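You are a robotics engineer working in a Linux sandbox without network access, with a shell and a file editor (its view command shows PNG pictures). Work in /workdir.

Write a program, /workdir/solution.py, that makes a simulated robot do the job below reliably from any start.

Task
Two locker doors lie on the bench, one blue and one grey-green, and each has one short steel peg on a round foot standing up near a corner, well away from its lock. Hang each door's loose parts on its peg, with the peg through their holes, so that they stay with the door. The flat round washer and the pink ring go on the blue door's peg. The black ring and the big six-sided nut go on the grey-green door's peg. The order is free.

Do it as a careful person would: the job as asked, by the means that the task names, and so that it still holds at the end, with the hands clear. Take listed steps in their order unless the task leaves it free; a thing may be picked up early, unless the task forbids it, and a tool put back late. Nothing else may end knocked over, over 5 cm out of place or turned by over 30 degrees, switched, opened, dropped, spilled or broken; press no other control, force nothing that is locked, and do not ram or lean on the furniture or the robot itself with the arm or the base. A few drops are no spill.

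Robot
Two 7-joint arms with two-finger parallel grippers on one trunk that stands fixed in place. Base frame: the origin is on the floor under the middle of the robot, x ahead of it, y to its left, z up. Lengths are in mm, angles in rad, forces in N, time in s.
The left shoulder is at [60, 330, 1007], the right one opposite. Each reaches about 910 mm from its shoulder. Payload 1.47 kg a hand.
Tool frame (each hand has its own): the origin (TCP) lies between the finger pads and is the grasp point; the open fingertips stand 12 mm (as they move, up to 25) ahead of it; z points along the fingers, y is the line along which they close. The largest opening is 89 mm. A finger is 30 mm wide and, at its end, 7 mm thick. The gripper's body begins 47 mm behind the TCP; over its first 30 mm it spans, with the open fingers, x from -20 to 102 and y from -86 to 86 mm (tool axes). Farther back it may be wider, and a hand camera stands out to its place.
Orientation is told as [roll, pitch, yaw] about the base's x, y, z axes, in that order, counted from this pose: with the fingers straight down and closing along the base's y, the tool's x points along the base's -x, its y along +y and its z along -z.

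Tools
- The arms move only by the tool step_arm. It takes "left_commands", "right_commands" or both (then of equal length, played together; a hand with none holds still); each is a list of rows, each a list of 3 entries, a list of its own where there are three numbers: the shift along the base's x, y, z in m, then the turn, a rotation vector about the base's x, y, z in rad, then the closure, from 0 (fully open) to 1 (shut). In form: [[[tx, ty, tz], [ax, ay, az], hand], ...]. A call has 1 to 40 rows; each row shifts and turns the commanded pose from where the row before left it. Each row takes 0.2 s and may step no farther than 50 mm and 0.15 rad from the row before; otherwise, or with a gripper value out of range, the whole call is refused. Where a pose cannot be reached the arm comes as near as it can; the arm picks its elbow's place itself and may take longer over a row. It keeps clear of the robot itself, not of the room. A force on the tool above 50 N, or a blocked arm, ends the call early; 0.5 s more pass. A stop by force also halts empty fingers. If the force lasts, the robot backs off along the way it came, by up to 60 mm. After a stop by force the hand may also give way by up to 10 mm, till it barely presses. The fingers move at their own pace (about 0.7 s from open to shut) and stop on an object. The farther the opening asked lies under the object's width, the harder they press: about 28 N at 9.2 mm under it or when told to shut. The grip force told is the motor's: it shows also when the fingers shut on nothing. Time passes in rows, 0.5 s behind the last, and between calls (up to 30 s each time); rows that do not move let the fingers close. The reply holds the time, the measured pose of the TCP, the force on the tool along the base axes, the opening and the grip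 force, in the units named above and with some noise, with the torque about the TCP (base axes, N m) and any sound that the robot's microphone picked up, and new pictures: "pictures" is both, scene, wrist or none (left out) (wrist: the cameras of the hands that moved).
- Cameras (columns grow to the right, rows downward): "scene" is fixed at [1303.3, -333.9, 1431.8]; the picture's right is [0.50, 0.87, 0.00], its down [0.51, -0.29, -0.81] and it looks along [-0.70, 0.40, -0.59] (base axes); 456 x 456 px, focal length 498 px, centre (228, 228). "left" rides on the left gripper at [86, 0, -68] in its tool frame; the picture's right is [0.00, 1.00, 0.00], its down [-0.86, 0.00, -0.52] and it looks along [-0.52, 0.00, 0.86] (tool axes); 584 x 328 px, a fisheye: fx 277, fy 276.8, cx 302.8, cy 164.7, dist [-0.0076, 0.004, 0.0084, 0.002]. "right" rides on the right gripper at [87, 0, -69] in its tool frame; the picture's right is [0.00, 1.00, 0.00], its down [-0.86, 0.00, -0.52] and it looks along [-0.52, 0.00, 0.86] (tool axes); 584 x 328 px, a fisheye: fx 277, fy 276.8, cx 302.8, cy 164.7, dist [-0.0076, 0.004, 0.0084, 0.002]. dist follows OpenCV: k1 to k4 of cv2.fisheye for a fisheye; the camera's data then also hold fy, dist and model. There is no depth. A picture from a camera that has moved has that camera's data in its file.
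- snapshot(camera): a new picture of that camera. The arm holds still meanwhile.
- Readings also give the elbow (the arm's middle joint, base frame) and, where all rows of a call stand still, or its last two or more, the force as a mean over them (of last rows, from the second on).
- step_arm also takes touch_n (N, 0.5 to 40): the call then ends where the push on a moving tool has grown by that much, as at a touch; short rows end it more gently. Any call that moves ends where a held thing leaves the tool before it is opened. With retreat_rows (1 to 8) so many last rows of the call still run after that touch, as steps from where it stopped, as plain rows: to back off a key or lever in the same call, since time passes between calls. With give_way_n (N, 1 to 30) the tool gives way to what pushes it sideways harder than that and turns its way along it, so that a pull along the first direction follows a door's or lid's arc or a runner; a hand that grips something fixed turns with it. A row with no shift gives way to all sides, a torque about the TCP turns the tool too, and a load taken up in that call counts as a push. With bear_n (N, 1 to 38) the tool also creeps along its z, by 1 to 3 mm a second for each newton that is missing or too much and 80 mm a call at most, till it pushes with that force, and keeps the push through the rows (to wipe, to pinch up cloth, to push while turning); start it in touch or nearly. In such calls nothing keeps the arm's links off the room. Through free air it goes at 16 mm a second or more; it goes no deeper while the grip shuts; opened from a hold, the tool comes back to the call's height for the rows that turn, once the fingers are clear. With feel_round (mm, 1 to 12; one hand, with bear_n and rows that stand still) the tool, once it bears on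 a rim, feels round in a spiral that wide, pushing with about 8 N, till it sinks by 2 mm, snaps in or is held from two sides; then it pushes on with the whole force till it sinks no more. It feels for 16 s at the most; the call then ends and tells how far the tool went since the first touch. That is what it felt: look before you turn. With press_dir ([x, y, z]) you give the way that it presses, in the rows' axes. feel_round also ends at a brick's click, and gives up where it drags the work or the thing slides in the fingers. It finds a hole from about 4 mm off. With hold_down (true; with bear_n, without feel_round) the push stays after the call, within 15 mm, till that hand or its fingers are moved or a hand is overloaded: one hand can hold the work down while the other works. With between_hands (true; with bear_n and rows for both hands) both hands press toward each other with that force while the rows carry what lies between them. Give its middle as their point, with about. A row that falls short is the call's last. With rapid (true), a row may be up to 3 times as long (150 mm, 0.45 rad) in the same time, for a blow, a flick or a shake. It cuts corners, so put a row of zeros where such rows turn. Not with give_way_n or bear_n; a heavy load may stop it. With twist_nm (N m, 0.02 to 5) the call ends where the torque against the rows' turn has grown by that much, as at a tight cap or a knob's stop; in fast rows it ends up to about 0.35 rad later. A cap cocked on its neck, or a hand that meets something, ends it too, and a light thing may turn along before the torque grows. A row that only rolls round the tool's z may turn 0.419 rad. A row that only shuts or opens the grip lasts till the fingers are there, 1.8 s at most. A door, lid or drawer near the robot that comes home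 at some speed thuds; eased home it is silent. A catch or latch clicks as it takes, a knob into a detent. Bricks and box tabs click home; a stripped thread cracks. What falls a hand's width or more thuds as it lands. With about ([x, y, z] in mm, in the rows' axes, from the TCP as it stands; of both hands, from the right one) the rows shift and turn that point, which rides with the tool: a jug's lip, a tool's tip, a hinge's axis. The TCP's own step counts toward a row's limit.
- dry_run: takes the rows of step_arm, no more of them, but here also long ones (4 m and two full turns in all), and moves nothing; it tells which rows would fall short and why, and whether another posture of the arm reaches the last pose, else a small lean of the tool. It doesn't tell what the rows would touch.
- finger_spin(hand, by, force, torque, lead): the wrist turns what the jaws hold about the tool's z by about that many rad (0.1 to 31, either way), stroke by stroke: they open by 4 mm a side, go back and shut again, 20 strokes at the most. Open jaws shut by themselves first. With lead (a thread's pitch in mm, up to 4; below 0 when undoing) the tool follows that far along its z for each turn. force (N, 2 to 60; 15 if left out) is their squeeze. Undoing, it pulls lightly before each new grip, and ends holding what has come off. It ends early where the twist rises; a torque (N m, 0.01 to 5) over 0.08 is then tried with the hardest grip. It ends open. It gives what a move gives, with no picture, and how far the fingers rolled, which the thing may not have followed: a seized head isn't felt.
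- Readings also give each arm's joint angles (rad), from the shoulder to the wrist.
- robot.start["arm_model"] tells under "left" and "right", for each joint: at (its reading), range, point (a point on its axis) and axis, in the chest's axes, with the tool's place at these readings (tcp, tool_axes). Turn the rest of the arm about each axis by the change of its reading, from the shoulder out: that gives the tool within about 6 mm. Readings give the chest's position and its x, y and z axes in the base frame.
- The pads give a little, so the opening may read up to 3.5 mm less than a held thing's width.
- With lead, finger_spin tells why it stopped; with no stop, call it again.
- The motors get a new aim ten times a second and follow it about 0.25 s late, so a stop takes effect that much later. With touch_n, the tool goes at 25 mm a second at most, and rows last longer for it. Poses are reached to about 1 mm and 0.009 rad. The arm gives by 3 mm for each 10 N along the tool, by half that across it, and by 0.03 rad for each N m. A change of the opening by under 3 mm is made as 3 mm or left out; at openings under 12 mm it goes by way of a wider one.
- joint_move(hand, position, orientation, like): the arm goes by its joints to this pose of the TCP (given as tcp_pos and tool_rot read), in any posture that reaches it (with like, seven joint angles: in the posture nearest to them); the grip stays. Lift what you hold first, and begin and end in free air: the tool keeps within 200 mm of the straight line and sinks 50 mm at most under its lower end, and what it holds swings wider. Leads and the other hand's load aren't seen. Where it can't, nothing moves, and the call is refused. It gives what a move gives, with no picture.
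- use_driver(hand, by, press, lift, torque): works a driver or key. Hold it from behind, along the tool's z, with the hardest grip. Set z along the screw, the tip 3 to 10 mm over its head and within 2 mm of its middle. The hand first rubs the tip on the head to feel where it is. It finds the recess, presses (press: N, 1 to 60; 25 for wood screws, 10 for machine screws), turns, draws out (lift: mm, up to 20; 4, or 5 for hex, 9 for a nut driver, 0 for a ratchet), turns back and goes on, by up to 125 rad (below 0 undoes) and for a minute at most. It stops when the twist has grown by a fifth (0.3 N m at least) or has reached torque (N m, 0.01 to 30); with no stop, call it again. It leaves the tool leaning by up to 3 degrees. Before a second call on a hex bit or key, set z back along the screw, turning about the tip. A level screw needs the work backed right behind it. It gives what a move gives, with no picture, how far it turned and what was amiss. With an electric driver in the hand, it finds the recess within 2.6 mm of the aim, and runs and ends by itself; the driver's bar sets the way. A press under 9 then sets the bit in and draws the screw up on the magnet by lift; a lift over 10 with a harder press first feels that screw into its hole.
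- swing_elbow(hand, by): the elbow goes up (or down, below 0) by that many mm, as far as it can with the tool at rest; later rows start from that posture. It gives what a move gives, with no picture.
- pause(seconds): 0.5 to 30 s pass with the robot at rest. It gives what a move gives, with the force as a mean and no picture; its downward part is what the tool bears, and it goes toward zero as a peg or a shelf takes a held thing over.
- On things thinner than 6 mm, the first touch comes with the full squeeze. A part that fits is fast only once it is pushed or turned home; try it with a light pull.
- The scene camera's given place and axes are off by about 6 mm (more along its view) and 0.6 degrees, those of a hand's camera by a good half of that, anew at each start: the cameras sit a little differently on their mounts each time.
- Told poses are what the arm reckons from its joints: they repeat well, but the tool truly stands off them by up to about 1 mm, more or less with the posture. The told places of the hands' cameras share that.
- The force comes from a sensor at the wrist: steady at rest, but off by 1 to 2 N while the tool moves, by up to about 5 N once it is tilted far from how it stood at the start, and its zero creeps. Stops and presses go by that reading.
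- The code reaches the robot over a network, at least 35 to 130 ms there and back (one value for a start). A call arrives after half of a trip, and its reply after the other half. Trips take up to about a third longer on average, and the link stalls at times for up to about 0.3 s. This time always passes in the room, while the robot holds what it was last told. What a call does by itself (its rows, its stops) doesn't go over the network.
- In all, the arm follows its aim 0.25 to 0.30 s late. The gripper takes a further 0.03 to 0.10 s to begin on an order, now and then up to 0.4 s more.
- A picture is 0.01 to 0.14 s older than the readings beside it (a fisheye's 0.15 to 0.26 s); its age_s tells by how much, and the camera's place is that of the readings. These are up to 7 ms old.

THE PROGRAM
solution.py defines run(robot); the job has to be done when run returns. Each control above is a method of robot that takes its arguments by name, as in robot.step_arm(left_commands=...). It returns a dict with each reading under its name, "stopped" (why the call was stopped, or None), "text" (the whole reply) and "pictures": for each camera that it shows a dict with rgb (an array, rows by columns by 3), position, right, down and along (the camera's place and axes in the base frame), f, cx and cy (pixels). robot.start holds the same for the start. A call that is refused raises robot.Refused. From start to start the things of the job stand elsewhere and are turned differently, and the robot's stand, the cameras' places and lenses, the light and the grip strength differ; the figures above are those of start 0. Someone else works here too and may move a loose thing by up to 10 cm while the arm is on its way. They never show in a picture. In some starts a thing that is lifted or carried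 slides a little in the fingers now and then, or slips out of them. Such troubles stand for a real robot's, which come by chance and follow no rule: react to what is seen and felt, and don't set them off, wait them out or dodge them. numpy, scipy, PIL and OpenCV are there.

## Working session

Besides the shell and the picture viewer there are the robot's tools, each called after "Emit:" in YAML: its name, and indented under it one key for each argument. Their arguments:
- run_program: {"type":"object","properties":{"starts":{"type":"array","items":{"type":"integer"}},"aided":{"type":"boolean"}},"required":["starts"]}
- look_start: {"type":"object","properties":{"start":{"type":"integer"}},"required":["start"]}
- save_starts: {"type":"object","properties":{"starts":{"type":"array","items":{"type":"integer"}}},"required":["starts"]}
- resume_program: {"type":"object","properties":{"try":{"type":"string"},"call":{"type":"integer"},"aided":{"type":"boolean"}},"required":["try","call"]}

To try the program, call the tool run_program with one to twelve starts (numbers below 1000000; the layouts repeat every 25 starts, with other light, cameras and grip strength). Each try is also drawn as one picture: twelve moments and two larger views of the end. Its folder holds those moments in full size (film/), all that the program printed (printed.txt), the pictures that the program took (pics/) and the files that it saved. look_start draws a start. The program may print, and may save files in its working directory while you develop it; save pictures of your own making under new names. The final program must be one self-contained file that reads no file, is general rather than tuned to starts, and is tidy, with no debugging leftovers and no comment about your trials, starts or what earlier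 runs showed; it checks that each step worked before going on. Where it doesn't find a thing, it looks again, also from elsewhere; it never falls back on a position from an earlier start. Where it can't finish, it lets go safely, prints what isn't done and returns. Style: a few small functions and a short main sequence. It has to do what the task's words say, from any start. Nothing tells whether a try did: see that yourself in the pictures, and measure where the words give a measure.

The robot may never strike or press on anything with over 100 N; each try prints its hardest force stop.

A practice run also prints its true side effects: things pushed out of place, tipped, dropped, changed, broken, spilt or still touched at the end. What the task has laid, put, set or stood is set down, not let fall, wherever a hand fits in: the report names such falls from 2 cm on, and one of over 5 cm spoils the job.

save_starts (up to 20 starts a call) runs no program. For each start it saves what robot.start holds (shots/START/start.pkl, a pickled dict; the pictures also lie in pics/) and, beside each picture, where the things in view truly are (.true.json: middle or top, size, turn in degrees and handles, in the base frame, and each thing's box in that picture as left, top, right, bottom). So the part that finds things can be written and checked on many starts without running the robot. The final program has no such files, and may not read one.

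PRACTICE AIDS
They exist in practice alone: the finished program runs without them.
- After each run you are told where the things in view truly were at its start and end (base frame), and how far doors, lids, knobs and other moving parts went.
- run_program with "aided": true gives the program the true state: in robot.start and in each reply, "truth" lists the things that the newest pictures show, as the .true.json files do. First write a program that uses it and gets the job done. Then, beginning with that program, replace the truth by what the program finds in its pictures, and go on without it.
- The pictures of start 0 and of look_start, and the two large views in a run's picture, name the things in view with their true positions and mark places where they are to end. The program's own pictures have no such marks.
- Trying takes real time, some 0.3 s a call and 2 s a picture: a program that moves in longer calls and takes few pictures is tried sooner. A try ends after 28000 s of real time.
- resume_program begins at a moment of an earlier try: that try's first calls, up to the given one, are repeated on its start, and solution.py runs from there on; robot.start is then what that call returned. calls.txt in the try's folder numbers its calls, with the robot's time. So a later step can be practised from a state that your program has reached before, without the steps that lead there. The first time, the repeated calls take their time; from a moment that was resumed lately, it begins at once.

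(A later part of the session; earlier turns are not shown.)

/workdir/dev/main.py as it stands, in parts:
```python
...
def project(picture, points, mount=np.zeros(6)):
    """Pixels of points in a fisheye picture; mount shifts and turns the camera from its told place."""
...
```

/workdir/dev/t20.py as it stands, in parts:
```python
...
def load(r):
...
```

Emit:
run_program:
  starts: [20,21,22,23,24,205,211,234,263,297]

```text
start 20: the program ran to its end; ended at 406 s after 204 calls; force stops 0; side effects: none; picture: runs/030_start20/film.png
truly, at the start (base frame, mm): washer middle [675.0, 583.0, 781.0], turned -16.0 degrees; blue locker door's stay stud middle [685.0, 195.0, 796.0], turned -90.0 degrees; handle ring middle [626.0, -126.0, 786.0], turned 173.0 degrees; black handle ring middle [883.0, -108.0, 786.0], turned -136.0 degrees; teal locker door's stay stud middle [685.0, -275.0, 796.0], turned -90.0 degrees; big nut middle [707.0, -178.0, 786.0], turned 5.0 degrees; near latch rod of the blue locker door middle [687.0, 37.0, 793.0], slid to 0.0 (shut 0.0, open 16.0); near latch rod of the teal locker door middle [687.0, -433.0, 793.0], slid to 0.0 (shut 0.0, open 16.0)
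truly, at the end (base frame, mm): washer middle [685.0, 195.0, 796.0], turned -51.0 degrees; blue locker door's stay stud middle [685.0, 195.0, 796.0], turned -90.0 degrees; handle ring middle [684.0, 195.0, 804.0], turned -160.0 degrees; black handle ring middle [685.0, -273.0, 801.0], turned -179.0 degrees; teal locker door's stay stud middle [685.0, -275.0, 796.0], turned -90.0 degrees; big nut middle [685.0, -273.0, 801.0], turned 1.0 degrees; near latch rod of the teal locker door middle [687.0, -433.0, 793.0], slid to 0.0 (shut 0.0, open 16.0); lock cover middle [825.0, -405.0, 804.0], turned -90.0 degrees
truly, parts that move: near latch rod of the blue locker door slides from 0 (shut) to 16 (open) mm: 0 at the start, 0 to 0 on the way, 0 at the end; near latch rod of the teal locker door slides from 0 (shut) to 16 (open) mm: 0 at the start, 0 to 0 on the way, 0 at the end; far latch rod of the teal locker door slides from 0 (shut) to 16 (open) mm: 0 at the start, 0 to 0 on the way, 0 at the end; middle bench drawer slides from 0 (shut) to 328 (open) mm: 0 at the start, 0 to 0 on the way, 0 at the end; right bench drawer slides from 0 (shut) to 328 (open) mm: 0 at the start, 0 to 0 on the way, 0 at the end; far latch rod of the blue locker door slides from 0 (shut) to 16 (open) mm: -0 at the start, -0 to -0 on the way, 0 at the end; latch spindle of the blue locker door turns from 0 (shut) to 60 (open) degrees: 0 at the start, 0 to 0 on the way, 0 at the end; left bench drawer slides from 0 (shut) to 328 (open) mm: 0 at the start, 0 to 0 on the way, 0 at the end
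Setback with the black ring: it has to be taken by its flats.
The washer is on the blue door's peg.
The pink ring is on the blue door's peg.
The nut is on the grey-green door's peg.
The black ring is on the grey-green door's peg.

start 21: the program ran to its end; ended at 428 s after 215 calls; force stops 0; side effects: none; picture: runs/030_start21/film.png
truly, at the start (base frame, mm): washer middle [728.0, 325.0, 781.0], turned -6.0 degrees; blue locker door's stay stud middle [670.0, 60.0, 796.0], turned -90.0 degrees; handle ring middle [637.0, -270.0, 786.0], turned 163.0 degrees; black handle ring middle [842.0, -305.0, 786.0], turned -24.0 degrees; teal locker door's stay stud middle [670.0, -410.0, 796.0], turned -90.0 degrees; big nut middle [782.0, -238.0, 786.0], turned -137.0 degrees; near latch rod of the blue locker door middle [672.0, -98.0, 793.0], slid to 0.0 (shut 0.0, open 16.0)
truly, at the end (base frame, mm): washer middle [670.0, 61.0, 796.0], turned -30.0 degrees; blue locker door's stay stud middle [670.0, 60.0, 796.0], turned -90.0 degrees; handle ring middle [670.0, 60.0, 804.0], turned -170.0 degrees; black handle ring middle [672.0, -408.0, 801.0], turned -71.0 degrees; teal locker door's stay stud middle [670.0, -410.0, 796.0], turned -90.0 degrees; big nut middle [672.0, -408.0, 801.0], turned -131.0 degrees; near latch rod of the teal locker door middle [672.0, -568.0, 793.0], slid to 0.0 (shut 0.0, open 16.0); slotted screw middle [710.0, -540.0, 822.0], turned 90.0 degrees; lock cover middle [810.0, -540.0, 804.0], turned -90.0 degrees; teal locker door middle [810.0, -495.0, 795.0], turned -90.0 degrees
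truly, parts that move: near latch rod of the blue locker door slides from 0 (shut) to 16 (open) mm: 0 at the start, 0 to 0 on the way, 0 at the end; near latch rod of the teal locker door slides from 0 (shut) to 16 (open) mm: 0 at the start, 0 to 0 on the way, 0 at the end; middle bench drawer slides from 0 (shut) to 328 (open) mm: 0 at the start, 0 to 0 on the way, 0 at the end; latch spindle of the blue locker door turns from 0 (shut) to 60 (open) degrees: 0 at the start, 0 to 0 on the way, 0 at the end; far latch rod of the teal locker door slides from 0 (shut) to 16 (open) mm: 0 at the start, 0 to 0 on the way, -0 at the end; far latch rod of the blue locker door slides from 0 (shut) to 16 (open) mm: -0 at the start, -0 to -0 on the way, 0 at the end; left bench drawer slides from 0 (shut) to 328 (open) mm: 0 at the start, 0 to 0 on the way, 0 at the end; vice jaw slides from 0 (shut) to 80 (open) mm: 0 at the start, 0 to 0 on the way, 0 at the end
Setback with the black ring: it has to be taken by its flats.
The washer is on the blue door's peg.
The pink ring is on the blue door's peg.
The nut is on the grey-green door's peg.
The black ring is on the grey-green door's peg.

start 22: the program ran to its end; ended at 477 s after 253 calls; force stops 0; side effects: none; picture: runs/030_start22/film.png
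truly, at the start (base frame, mm): washer middle [609.0, 303.0, 781.0], turned 13.0 degrees; blue locker door's stay stud middle [620.0, 99.0, 796.0], turned -90.0 degrees; handle ring middle [664.0, -186.0, 786.0], turned 41.0 degrees; black handle ring middle [850.0, -233.0, 786.0], turned -10.0 degrees; teal locker door's stay stud middle [620.0, -371.0, 796.0], turned -90.0 degrees; big nut middle [543.0, -211.0, 786.0], turned -164.0 degrees; slotted screw middle [660.0, -501.0, 822.0], turned 90.0 degrees; near latch rod of the teal locker door middle [622.0, -529.0, 793.0], slid to 0.0 (shut 0.0, open 16.0); near latch rod of the blue locker door middle [622.0, -59.0, 793.0], slid to 0.0 (shut 0.0, open 16.0); teal locker door middle [760.0, -456.0, 795.0], turned -90.0 degrees; lock cover middle [760.0, -501.0, 804.0], turned -90.0 degrees; middle bench drawer middle [640.0, -190.0, 650.0], slid to 0.0 (shut 0.0, open 328.0); latch spindle of the blue locker door middle [760.0, -31.0, 809.0], turned to 0.0 degrees (shut 0.0, open 60.0)
truly, at the end (base frame, mm): washer middle [619.0, 99.0, 796.0], turned 0.0 degrees; blue locker door's stay stud middle [620.0, 99.0, 796.0], turned -90.0 degrees; handle ring middle [620.0, 100.0, 804.0], turned 77.0 degrees; black handle ring middle [622.0, -369.0, 803.0], turned -1.0 degrees; teal locker door's stay stud middle [620.0, -371.0, 796.0], turned -90.0 degrees; big nut middle [622.0, -369.0, 801.0], turned 179.0 degrees; near latch rod of the teal locker door middle [622.0, -529.0, 793.0], slid to 0.0 (shut 0.0, open 16.0); slotted screw middle [660.0, -501.0, 822.0], turned 90.0 degrees; lock cover middle [760.0, -501.0, 804.0], turned -90.0 degrees; teal locker door middle [760.0, -456.0, 795.0], turned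 -90.0 degrees; right bench drawer middle [640.0, -684.0, 650.0], slid to 0.0 (shut 0.0, open 328.0)
truly, parts that move: near latch rod of the teal locker door slides from 0 (shut) to 16 (open) mm: 0 at the start, 0 to 0 on the way, 0 at the end; near latch rod of the blue locker door slides from 0 (shut) to 16 (open) mm: 0 at the start, 0 to 0 on the way, 0 at the end; middle bench drawer slides from 0 (shut) to 328 (open) mm: 0 at the start, 0 to 0 on the way, 0 at the end; latch spindle of the blue locker door turns from 0 (shut) to 60 (open) degrees: 0 at the start, 0 to 0 on the way, -0 at the end; right bench drawer slides from 0 (shut) to 328 (open) mm: 0 at the start, 0 to 0 on the way, 0 at the end; far latch rod of the teal locker door slides from 0 (shut) to 16 (open) mm: 0 at the start, 0 to 0 on the way, 0 at the end; far latch rod of the blue locker door slides from 0 (shut) to 16 (open) mm: -0 at the start, -0 to -0 on the way, -0 at the end; left bench drawer slides from 0 (shut) to 328 (open) mm: 0 at the start, 0 to 0 on the way, 0 at the end
Setback with the washer: stopped in row 5 (left hand): the held thing left the tool.
Setback with the black ring: it has to be taken by its flats.
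Setback with the black ring: it has to be taken by its flats.
The washer is on the blue door's peg.
The pink ring is on the blue door's peg.
The nut is on the grey-green door's peg.
The black ring is on the grey-green door's peg.

start 23: the program ran to its end; ended at 521 s after 267 calls; force stops 0; side effects: none; picture: runs/030_start23/film.png
truly, at the start (base frame, mm): washer middle [763.0, 351.0, 781.0], turned -167.0 degrees; blue locker door's stay stud middle [655.0, 145.0, 796.0], turned -90.0 degrees; handle ring middle [741.0, -158.0, 786.0], turned 100.0 degrees; black handle ring middle [925.0, -196.0, 786.0], turned 149.0 degrees; teal locker door's stay stud middle [655.0, -325.0, 796.0], turned -90.0 degrees; big nut middle [637.0, -129.0, 786.0], turned -169.0 degrees; near latch rod of the blue locker door middle [657.0, -13.0, 793.0], slid to 0.0 (shut 0.0, open 16.0); latch spindle of the blue locker door middle [795.0, 15.0, 809.0], turned to 0.0 degrees (shut 0.0, open 60.0); blue locker door middle [795.0, 60.0, 795.0], turned -90.0 degrees
truly, at the end (base frame, mm): washer middle [656.0, 145.0, 796.0], turned -175.0 degrees; blue locker door's stay stud middle [655.0, 145.0, 796.0], turned -90.0 degrees; handle ring middle [656.0, 145.0, 804.0], turned 125.0 degrees; black handle ring middle [655.0, -323.0, 801.0], turned 119.0 degrees; teal locker door's stay stud middle [655.0, -325.0, 796.0], turned -90.0 degrees; big nut middle [655.0, -323.0, 801.0], turned 179.0 degrees; near latch rod of the teal locker door middle [657.0, -483.0, 793.0], slid to 0.0 (shut 0.0, open 16.0); slotted screw middle [695.0, -455.0, 822.0], turned 90.0 degrees; lock cover middle [795.0, -455.0, 804.0], turned -90.0 degrees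; teal locker door middle [795.0, -410.0, 795.0], turned -90.0 degrees
truly, parts that move: near latch rod of the blue locker door slides from 0 (shut) to 16 (open) mm: 0 at the start, 0 to 0 on the way, 0 at the end; latch spindle of the blue locker door turns from 0 (shut) to 60 (open) degrees: 0 at the start, 0 to 0 on the way, 0 at the end; near latch rod of the teal locker door slides from 0 (shut) to 16 (open) mm: 0 at the start, 0 to 0 on the way, 0 at the end; far latch rod of the teal locker door slides from 0 (shut) to 16 (open) mm: 0 at the start, 0 to 0 on the way, 0 at the end; middle bench drawer slides from 0 (shut) to 328 (open) mm: 0 at the start, 0 to 0 on the way, 0 at the end; far latch rod of the blue locker door slides from 0 (shut) to 16 (open) mm: -0 at the start, -0 to -0 on the way, 0 at the end; left bench drawer slides from 0 (shut) to 328 (open) mm: 0 at the start, 0 to 0 on the way, 0 at the end; vice jaw slides from 0 (shut) to 80 (open) mm: 0 at the start, 0 to 0 on the way, 0 at the end
Setback with the washer: stopped in row 4 (left hand): the held thing left the tool.
Setback with the black ring: it has to be taken by its flats.
The washer is on the blue door's peg.
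The pink ring is on the blue door's peg.
The nut is on the grey-green door's peg.
The black ring is on the grey-green door's peg.

start 24: the program ran to its end; ended at 625 s after 328 calls; force stops 0; side effects: none; picture: runs/030_start24/film.png
truly, at the start (base frame, mm): washer middle [657.0, 408.0, 781.0], turned 49.0 degrees; blue locker door's stay stud middle [637.0, 145.0, 796.0], turned -90.0 degrees; handle ring middle [694.0, -169.0, 786.0], turned 12.0 degrees; black handle ring middle [909.0, -169.0, 786.0], turned -140.0 degrees; teal locker door's stay stud middle [637.0, -325.0, 796.0], turned -90.0 degrees; big nut middle [588.0, -228.0, 786.0], turned -162.0 degrees; near latch rod of the blue locker door middle [639.0, -13.0, 793.0], slid to 0.0 (shut 0.0, open 16.0); near latch rod of the teal locker door middle [639.0, -483.0, 793.0], slid to 0.0 (shut 0.0, open 16.0); latch spindle of the blue locker door middle [777.0, 15.0, 809.0], turned to 0.0 degrees (shut 0.0, open 60.0); blue locker door middle [777.0, 60.0, 795.0], turned -90.0 degrees; middle bench drawer middle [690.0, -190.0, 650.0], slid to 0.0 (shut 0.0, open 328.0); teal locker door middle [777.0, -410.0, 795.0], turned -90.0 degrees; lock cover middle [777.0, -455.0, 804.0], turned -90.0 degrees
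truly, at the end (base frame, mm): washer middle [636.0, 144.0, 796.0], turned -86.0 degrees; blue locker door's stay stud middle [637.0, 145.0, 796.0], turned -90.0 degrees; handle ring middle [635.0, 145.0, 804.0], turned 42.0 degrees; black handle ring middle [638.0, -323.0, 801.0], turned 176.0 degrees; teal locker door's stay stud middle [637.0, -325.0, 796.0], turned -90.0 degrees; big nut middle [638.0, -323.0, 801.0], turned 116.0 degrees; near latch rod of the teal locker door middle [639.0, -483.0, 793.0], slid to 0.0 (shut 0.0, open 16.0); slotted screw middle [677.0, -455.0, 822.0], turned 90.0 degrees; lock cover middle [777.0, -455.0, 804.0], turned -90.0 degrees; teal locker door middle [777.0, -410.0, 795.0], turned -90.0 degrees
truly, parts that move: near latch rod of the blue locker door slides from 0 (shut) to 16 (open) mm: 0 at the start, 0 to 0 on the way, 0 at the end; near latch rod of the teal locker door slides from 0 (shut) to 16 (open) mm: 0 at the start, 0 to 0 on the way, 0 at the end; latch spindle of the blue locker door turns from 0 (shut) to 60 (open) degrees: 0 at the start, 0 to 0 on the way, 0 at the end; middle bench drawer slides from 0 (shut) to 328 (open) mm: 0 at the start, 0 to 0 on the way, 0 at the end; right bench drawer slides from 0 (shut) to 328 (open) mm: 0 at the start, 0 to 0 on the way, 0 at the end; far latch rod of the teal locker door slides from 0 (shut) to 16 (open) mm: 0 at the start, 0 to 0 on the way, 0 at the end; far latch rod of the blue locker door slides from 0 (shut) to 16 (open) mm: -0 at the start, -0 to -0 on the way, 0 at the end; left bench drawer slides from 0 (shut) to 328 (open) mm: 0 at the start, 0 to 0 on the way, 0 at the end
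Setback with the washer: it did not come up with the fingers.
Setback with the washer: the fingers did not get it.
Setback with the washer: stopped in row 5 (left hand): the held thing left the tool.
Setback with the pink ring: stopped in row 8 (right hand): the held thing left the tool.
Setback with the nut: it did not come up with the fingers.
Setback with the black ring: it has to be taken by its flats.
The washer is on the blue door's peg.
The pink ring is on the blue door's peg.
The nut is on the grey-green door's peg.
The black ring is on the grey-green door's peg.

start 205: the program ran to its end; ended at 420 s after 220 calls; force stops 0; side effects: none; picture: runs/030_start205/film.png
truly, at the start (base frame, mm): washer middle [710.0, 529.0, 781.0], turned 172.0 degrees; blue locker door's stay stud middle [620.0, 184.0, 796.0], turned -90.0 degrees; handle ring middle [548.0, -88.0, 786.0], turned 84.0 degrees; black handle ring middle [766.0, -102.0, 786.0], turned 127.0 degrees; teal locker door's stay stud middle [620.0, -286.0, 796.0], turned -90.0 degrees; big nut middle [596.0, -142.0, 786.0], turned -3.0 degrees; near latch rod of the blue locker door middle [622.0, 26.0, 793.0], slid to 0.0 (shut 0.0, open 16.0); near latch rod of the teal locker door middle [622.0, -444.0, 793.0], slid to 0.0 (shut 0.0, open 16.0); blue locker door middle [760.0, 99.0, 795.0], turned -90.0 degrees; latch spindle of the blue locker door middle [760.0, 54.0, 809.0], turned to 0.0 degrees (shut 0.0, open 60.0)
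truly, at the end (base frame, mm): washer middle [619.0, 184.0, 796.0], turned 144.0 degrees; blue locker door's stay stud middle [620.0, 184.0, 796.0], turned -90.0 degrees; handle ring middle [619.0, 185.0, 804.0], turned 139.0 degrees; black handle ring middle [622.0, -284.0, 801.0], turned 121.0 degrees; teal locker door's stay stud middle [620.0, -286.0, 796.0], turned -90.0 degrees; big nut middle [622.0, -284.0, 801.0], turned 1.0 degrees; near latch rod of the teal locker door middle [622.0, -444.0, 793.0], slid to 0.0 (shut 0.0, open 16.0); slotted screw middle [660.0, -416.0, 822.0], turned 90.0 degrees; lock cover middle [760.0, -416.0, 804.0], turned -90.0 degrees; teal locker door middle [760.0, -371.0, 795.0], turned -90.0 degrees; right bench drawer middle [640.0, -684.0, 650.0], slid to 0.0 (shut 0.0, open 328.0)
truly, parts that move: near latch rod of the blue locker door slides from 0 (shut) to 16 (open) mm: 0 at the start, 0 to 0 on the way, 0 at the end; near latch rod of the teal locker door slides from 0 (shut) to 16 (open) mm: 0 at the start, 0 to 0 on the way, 0 at the end; latch spindle of the blue locker door turns from 0 (shut) to 60 (open) degrees: 0 at the start, 0 to 0 on the way, 0 at the end; right bench drawer slides from 0 (shut) to 328 (open) mm: 0 at the start, 0 to 0 on the way, 0 at the end; far latch rod of the teal locker door slides from 0 (shut) to 16 (open) mm: 0 at the start, 0 to 0 on the way, 0 at the end; middle bench drawer slides from 0 (shut) to 328 (open) mm: 0 at the start, 0 to 0 on the way, 0 at the end; far latch rod of the blue locker door slides from 0 (shut) to 16 (open) mm: -0 at the start, -0 to -0 on the way, 0 at the end; left bench drawer slides from 0 (shut) to 328 (open) mm: 0 at the start, 0 to 0 on the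 way, 0 at the end
Setback with the black ring: it has to be taken by its flats.
Setback with the black ring: it has to be taken by its flats.
The washer is on the blue door's peg.
The pink ring is on the blue door's peg.
The nut is on the grey-green door's peg.
The black ring is on the grey-green door's peg.

start 211: the program ran to its end; ended at 436 s after 211 calls; force stops 0; side effects: none; picture: runs/030_start211/film.png
truly, at the start (base frame, mm): washer middle [734.0, 435.0, 781.0], turned -100.0 degrees; blue locker door's stay stud middle [670.0, 162.0, 796.0], turned -90.0 degrees; handle ring middle [685.0, -193.0, 786.0], turned -17.0 degrees; black handle ring middle [860.0, -134.0, 786.0], turned 75.0 degrees; teal locker door's stay stud middle [670.0, -308.0, 796.0], turned -90.0 degrees; big nut middle [569.0, -172.0, 786.0], turned -131.0 degrees; near latch rod of the blue locker door middle [672.0, 4.0, 793.0], slid to 0.0 (shut 0.0, open 16.0)
truly, at the end (base frame, mm): washer middle [671.0, 162.0, 796.0], turned -129.0 degrees; blue locker door's stay stud middle [670.0, 162.0, 796.0], turned -90.0 degrees; handle ring middle [671.0, 164.0, 804.0], turned 10.0 degrees; black handle ring middle [671.0, -311.0, 801.0], turned 58.0 degrees; teal locker door's stay stud middle [670.0, -308.0, 796.0], turned -90.0 degrees; big nut middle [671.0, -311.0, 802.0], turned -122.0 degrees; near latch rod of the teal locker door middle [672.0, -466.0, 793.0], slid to 0.0 (shut 0.0, open 16.0); slotted screw middle [710.0, -438.0, 822.0], turned 90.0 degrees; lock cover middle [810.0, -438.0, 804.0], turned -90.0 degrees; teal locker door middle [810.0, -393.0, 795.0], turned -90.0 degrees
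truly, parts that move: near latch rod of the blue locker door slides from 0 (shut) to 16 (open) mm: 0 at the start, 0 to 0 on the way, 0 at the end; near latch rod of the teal locker door slides from 0 (shut) to 16 (open) mm: 0 at the start, 0 to 0 on the way, 0 at the end; right bench drawer slides from 0 (shut) to 328 (open) mm: 0 at the start, 0 to 0 on the way, 0 at the end; far latch rod of the teal locker door slides from 0 (shut) to 16 (open) mm: 0 at the start, 0 to 0 on the way, 0 at the end; middle bench drawer slides from 0 (shut) to 328 (open) mm: 0 at the start, 0 to 0 on the way, 0 at the end; far latch rod of the blue locker door slides from 0 (shut) to 16 (open) mm: -0 at the start, -0 to -0 on the way, 0 at the end; latch spindle of the blue locker door turns from 0 (shut) to 60 (open) degrees: 0 at the start, 0 to 0 on the way, 0 at the end; left bench drawer slides from 0 (shut) to 328 (open) mm: 0 at the start, 0 to 0 on the way, 0 at the end
The washer is on the blue door's peg.
The pink ring is on the blue door's peg.
The nut is on the grey-green door's peg.
The black ring is on the grey-green door's peg.

start 234: the program ran to its end; ended at 711 s after 370 calls; force stops 0; side effects: none; picture: runs/030_start234/film.png
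truly, at the start (base frame, mm): washer middle [544.0, 185.0, 781.0], turned -83.0 degrees; blue locker door's stay stud middle [620.0, 56.0, 796.0], turned -90.0 degrees; handle ring middle [556.0, -241.0, 786.0], turned 89.0 degrees; black handle ring middle [758.0, -296.0, 786.0], turned 75.0 degrees; teal locker door's stay stud middle [620.0, -414.0, 796.0], turned -90.0 degrees; big nut middle [703.0, -306.0, 786.0], turned 80.0 degrees; near latch rod of the blue locker door middle [622.0, -102.0, 793.0], slid to 0.0 (shut 0.0, open 16.0); slotted screw middle [660.0, -544.0, 822.0], turned 90.0 degrees; near latch rod of the teal locker door middle [622.0, -572.0, 793.0], slid to 0.0 (shut 0.0, open 16.0); latch spindle of the blue locker door middle [760.0, -74.0, 809.0], turned to 0.0 degrees (shut 0.0, open 60.0); blue locker door middle [760.0, -29.0, 795.0], turned -90.0 degrees; teal locker door middle [760.0, -499.0, 795.0], turned -90.0 degrees; lock cover middle [760.0, -544.0, 804.0], turned -90.0 degrees; middle bench drawer middle [640.0, -240.0, 650.0], slid to 0.0 (shut 0.0, open 328.0)
truly, at the end (base frame, mm): washer middle [620.0, 56.0, 796.0], turned -94.0 degrees; blue locker door's stay stud middle [620.0, 56.0, 796.0], turned -90.0 degrees; handle ring middle [619.0, 56.0, 804.0], turned 112.0 degrees; black handle ring middle [622.0, -412.0, 801.0], turned 46.0 degrees; teal locker door's stay stud middle [620.0, -414.0, 796.0], turned -90.0 degrees; big nut middle [622.0, -412.0, 801.0], turned 46.0 degrees; slotted screw middle [660.0, -544.0, 822.0], turned 90.0 degrees; near latch rod of the teal locker door middle [622.0, -572.0, 793.0], slid to 0.0 (shut 0.0, open 16.0); lock cover middle [760.0, -544.0, 804.0], turned -90.0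 degrees; teal locker door middle [760.0, -499.0, 795.0], turned -90.0 degrees
truly, parts that move: near latch rod of the blue locker door slides from 0 (shut) to 16 (open) mm: 0 at the start, 0 to 0 on the way, 0 at the end; near latch rod of the teal locker door slides from 0 (shut) to 16 (open) mm: 0 at the start, 0 to 0 on the way, 0 at the end; latch spindle of the blue locker door turns from 0 (shut) to 60 (open) degrees: 0 at the start, 0 to 0 on the way, 0 at the end; middle bench drawer slides from 0 (shut) to 328 (open) mm: 0 at the start, 0 to 0 on the way, 0 at the end; right bench drawer slides from 0 (shut) to 328 (open) mm: 0 at the start, 0 to 0 on the way, 0 at the end; far latch rod of the teal locker door slides from 0 (shut) to 16 (open) mm: 0 at the start, 0 to 0 on the way, 0 at the end; far latch rod of the blue locker door slides from 0 (shut) to 16 (open) mm: -0 at the start, -0 to -0 on the way, 0 at the end; left bench drawer slides from 0 (shut) to 328 (open) mm: 0 at the start, 0 to 0 on the way, 0 at the end
Setback with the washer: stopped in row 2 (left hand): the held thing left the tool.
Setback with the washer: it did not come up with the fingers.
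Setback with the washer: it lay on something and may be held askew.
Setback with the nut: it did not come up with the fingers.
Setback with the black ring: it has to be taken by its flats.
The washer is on the blue door's peg.
The pink ring is on the blue door's peg.
The nut is on the grey-green door's peg.
The black ring is on the grey-green door's peg.

start 263: the program ran to its end; ended at 426 s after 217 calls; force stops 0; side effects: none; picture: runs/030_start263/film.png
truly, at the start (base frame, mm): washer middle [638.0, 447.0, 781.0], turned -7.0 degrees; blue locker door's stay stud middle [620.0, 102.0, 796.0], turned -90.0 degrees; handle ring middle [554.0, -170.0, 786.0], turned 27.0 degrees; black handle ring middle [806.0, -265.0, 786.0], turned 4.0 degrees; teal locker door's stay stud middle [620.0, -368.0, 796.0], turned -90.0 degrees; big nut middle [617.0, -170.0, 786.0], turned -69.0 degrees; near latch rod of the blue locker door middle [622.0, -56.0, 793.0], slid to 0.0 (shut 0.0, open 16.0); blue locker door middle [760.0, 17.0, 795.0], turned -90.0 degrees; latch spindle of the blue locker door middle [760.0, -28.0, 809.0], turned to 0.0 degrees (shut 0.0, open 60.0); slotted screw middle [660.0, -498.0, 822.0], turned 90.0 degrees; near latch rod of the teal locker door middle [622.0, -526.0, 793.0], slid to 0.0 (shut 0.0, open 16.0)
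truly, at the end (base frame, mm): washer middle [620.0, 102.0, 796.0], turned -45.0 degrees; blue locker door's stay stud middle [620.0, 102.0, 796.0], turned -90.0 degrees; handle ring middle [622.0, 103.0, 804.0], turned 79.0 degrees; black handle ring middle [621.0, -366.0, 801.0], turned -66.0 degrees; teal locker door's stay stud middle [620.0, -368.0, 796.0], turned -90.0 degrees; big nut middle [621.0, -366.0, 801.0], turned -6.0 degrees; near latch rod of the teal locker door middle [622.0, -526.0, 793.0], slid to 0.0 (shut 0.0, open 16.0); slotted screw middle [660.0, -498.0, 822.0], turned 90.0 degrees; lock cover middle [760.0, -498.0, 804.0], turned -90.0 degrees; teal locker door middle [760.0, -453.0, 795.0], turned -90.0 degrees; right bench drawer middle [640.0, -684.0, 650.0], slid to 0.0 (shut 0.0, open 328.0)
truly, parts that move: near latch rod of the blue locker door slides from 0 (shut) to 16 (open) mm: 0 at the start, 0 to 0 on the way, 0 at the end; latch spindle of the blue locker door turns from 0 (shut) to 60 (open) degrees: 0 at the start, 0 to 0 on the way, 0 at the end; near latch rod of the teal locker door slides from 0 (shut) to 16 (open) mm: 0 at the start, 0 to 0 on the way, 0 at the end; right bench drawer slides from 0 (shut) to 328 (open) mm: 0 at the start, 0 to 0 on the way, 0 at the end; far latch rod of the teal locker door slides from 0 (shut) to 16 (open) mm: 0 at the start, 0 to 0 on the way, -0 at the end; middle bench drawer slides from 0 (shut) to 328 (open) mm: 0 at the start, 0 to 0 on the way, 0 at the end; far latch rod of the blue locker door slides from 0 (shut) to 16 (open) mm: -0 at the start, -0 to -0 on the way, 0 at the end; left bench drawer slides from 0 (shut) to 328 (open) mm: 0 at the start, 0 to 0 on the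 way, 0 at the end
The washer is on the blue door's peg.
The pink ring is on the blue door's peg.
The nut is on the grey-green door's peg.
The black ring is on the grey-green door's peg.

start 297: the program ran to its end; ended at 433 s after 222 calls; force stops 0; side effects: none; picture: runs/030_start297/film.png
truly, at the start (base frame, mm): washer middle [609.0, 303.0, 781.0], turned 13.0 degrees; blue locker door's stay stud middle [620.0, 99.0, 796.0], turned -90.0 degrees; handle ring middle [664.0, -186.0, 786.0], turned 41.0 degrees; black handle ring middle [850.0, -233.0, 786.0], turned -10.0 degrees; teal locker door's stay stud middle [620.0, -371.0, 796.0], turned -90.0 degrees; big nut middle [543.0, -211.0, 786.0], turned -164.0 degrees; near latch rod of the blue locker door middle [622.0, -59.0, 793.0], slid to 0.0 (shut 0.0, open 16.0)
truly, at the end (base frame, mm): washer middle [620.0, 100.0, 796.0], turned 0.0 degrees; blue locker door's stay stud middle [620.0, 99.0, 796.0], turned -90.0 degrees; handle ring middle [619.0, 100.0, 804.0], turned 37.0 degrees; black handle ring middle [622.0, -369.0, 801.0], turned -4.0 degrees; teal locker door's stay stud middle [620.0, -371.0, 796.0], turned -90.0 degrees; big nut middle [622.0, -369.0, 801.0], turned -124.0 degrees; near latch rod of the teal locker door middle [622.0, -529.0, 793.0], slid to 0.0 (shut 0.0, open 16.0); slotted screw middle [660.0, -501.0, 822.0], turned 90.0 degrees; lock cover middle [760.0, -501.0, 804.0], turned -90.0 degrees; teal locker door middle [760.0, -456.0, 795.0], turned -90.0 degrees; right bench drawer middle [640.0, -684.0, 650.0], slid to 0.0 (shut 0.0, open 328.0)
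truly, parts that move: near latch rod of the blue locker door slides from 0 (shut) to 16 (open) mm: 0 at the start, 0 to 0 on the way, 0 at the end; near latch rod of the teal locker door slides from 0 (shut) to 16 (open) mm: 0 at the start, 0 to 0 on the way, 0 at the end; right bench drawer slides from 0 (shut) to 328 (open) mm: 0 at the start, 0 to 0 on the way, 0 at the end; far latch rod of the teal locker door slides from 0 (shut) to 16 (open) mm: 0 at the start, 0 to 0 on the way, 0 at the end; middle bench drawer slides from 0 (shut) to 328 (open) mm: 0 at the start, 0 to 0 on the way, 0 at the end; latch spindle of the blue locker door turns from 0 (shut) to 60 (open) degrees: 0 at the start, 0 to 0 on the way, 0 at the end; far latch rod of the blue locker door slides from 0 (shut) to 16 (open) mm: -0 at the start, -0 to -0 on the way, 0 at the end; left bench drawer slides from 0 (shut) to 328 (open) mm: 0 at the start, 0 to 0 on the way, 0 at the end
The washer is on the blue door's peg.
The pink ring is on the blue door's peg.
The nut is on the grey-green door's peg.
The black ring is on the grey-green door's peg.
```

View /workdir/runs/030_start24/film.png

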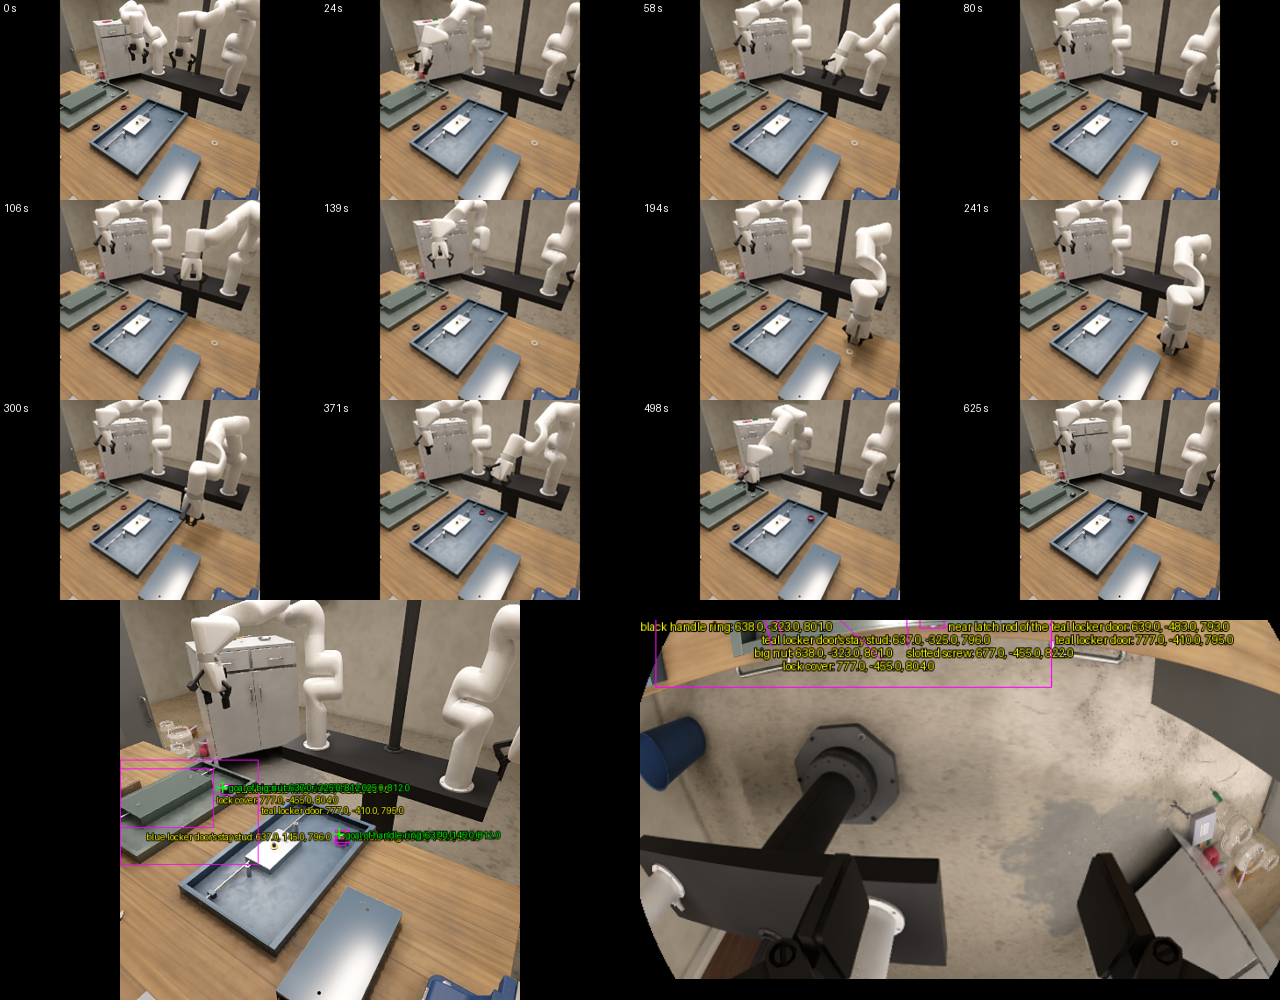

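```bash
cd /workdir && for s in 20 21 22 23 24 205 211 234 263 297; do ls runs/030_start$s/pics | tail -2 | tr '\n' ' '; echo; done; ls runs/030_start24/film
```

```text
241_right.json 241_right.png 
253_right.json 253_right.png 
291_right.json 291_right.png 
308_right.json 308_right.png 
371_right.json 371_right.png 
259_right.json 259_right.png 
247_right.json 247_right.png 
416_right.json 416_right.png 
256_right.json 256_right.png 
260_right.json 260_right.png 
00_0s.png
01_24s.png
02_58s.png
03_80s.png
04_106s.png
05_139s.png
06_194s.png
07_241s.png
08_300s.png
09_371s.png
10_498s.png
11_625s.png
```

```bash
cd /workdir && cat > /tmp/fin.py <<'E'
import sys,glob,json,re,numpy as np,cv2
sys.path.insert(0,'dev'); from main import project
pegs={20:(685,195),21:(670,60),22:(620,99),23:(655,145),24:(637,145),205:(620,184),211:(670,162),234:(620,56),263:(620,102),297:(620,99)}
rows=[[],[]]
for s,(x,y) in pegs.items():
    fs=sorted(glob.glob(f'runs/030_start{s}/pics/*.json'))
    for k,p in enumerate([np.array([x,y,805.]),np.array([x,y-470,805.])]):
        best=None
        for f in fs[::-1]:
            if 'scene' in f or 'true' in f: continue
            c=json.load(open(f)); c={kk:(np.array(v) if isinstance(v,list) else v) for kk,v in c.items()}
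            d=p-c['position']
            if np.hypot(*d[:2])<120 and 150<-d[2]<220: best=(f,c); break
        f,c=best; u,v=project(c,p); im=cv2.imread(f[:-5]+'.png')
        t=cv2.resize(cv2.getRectSubPix(im,(90,90),(float(u),float(v))),(250,250),interpolation=cv2.INTER_CUBIC)
        cv2.putText(t,str(s),(4,18),0,0.6,(0,255,255),2); rows[k].append(t)
cv2.imwrite('/tmp/a.png',np.vstack([np.hstack(r[i:i+5]) for i in (0,5) for r in rows]))
E
python3 /tmp/fin.py
```

```text
(no output)
```

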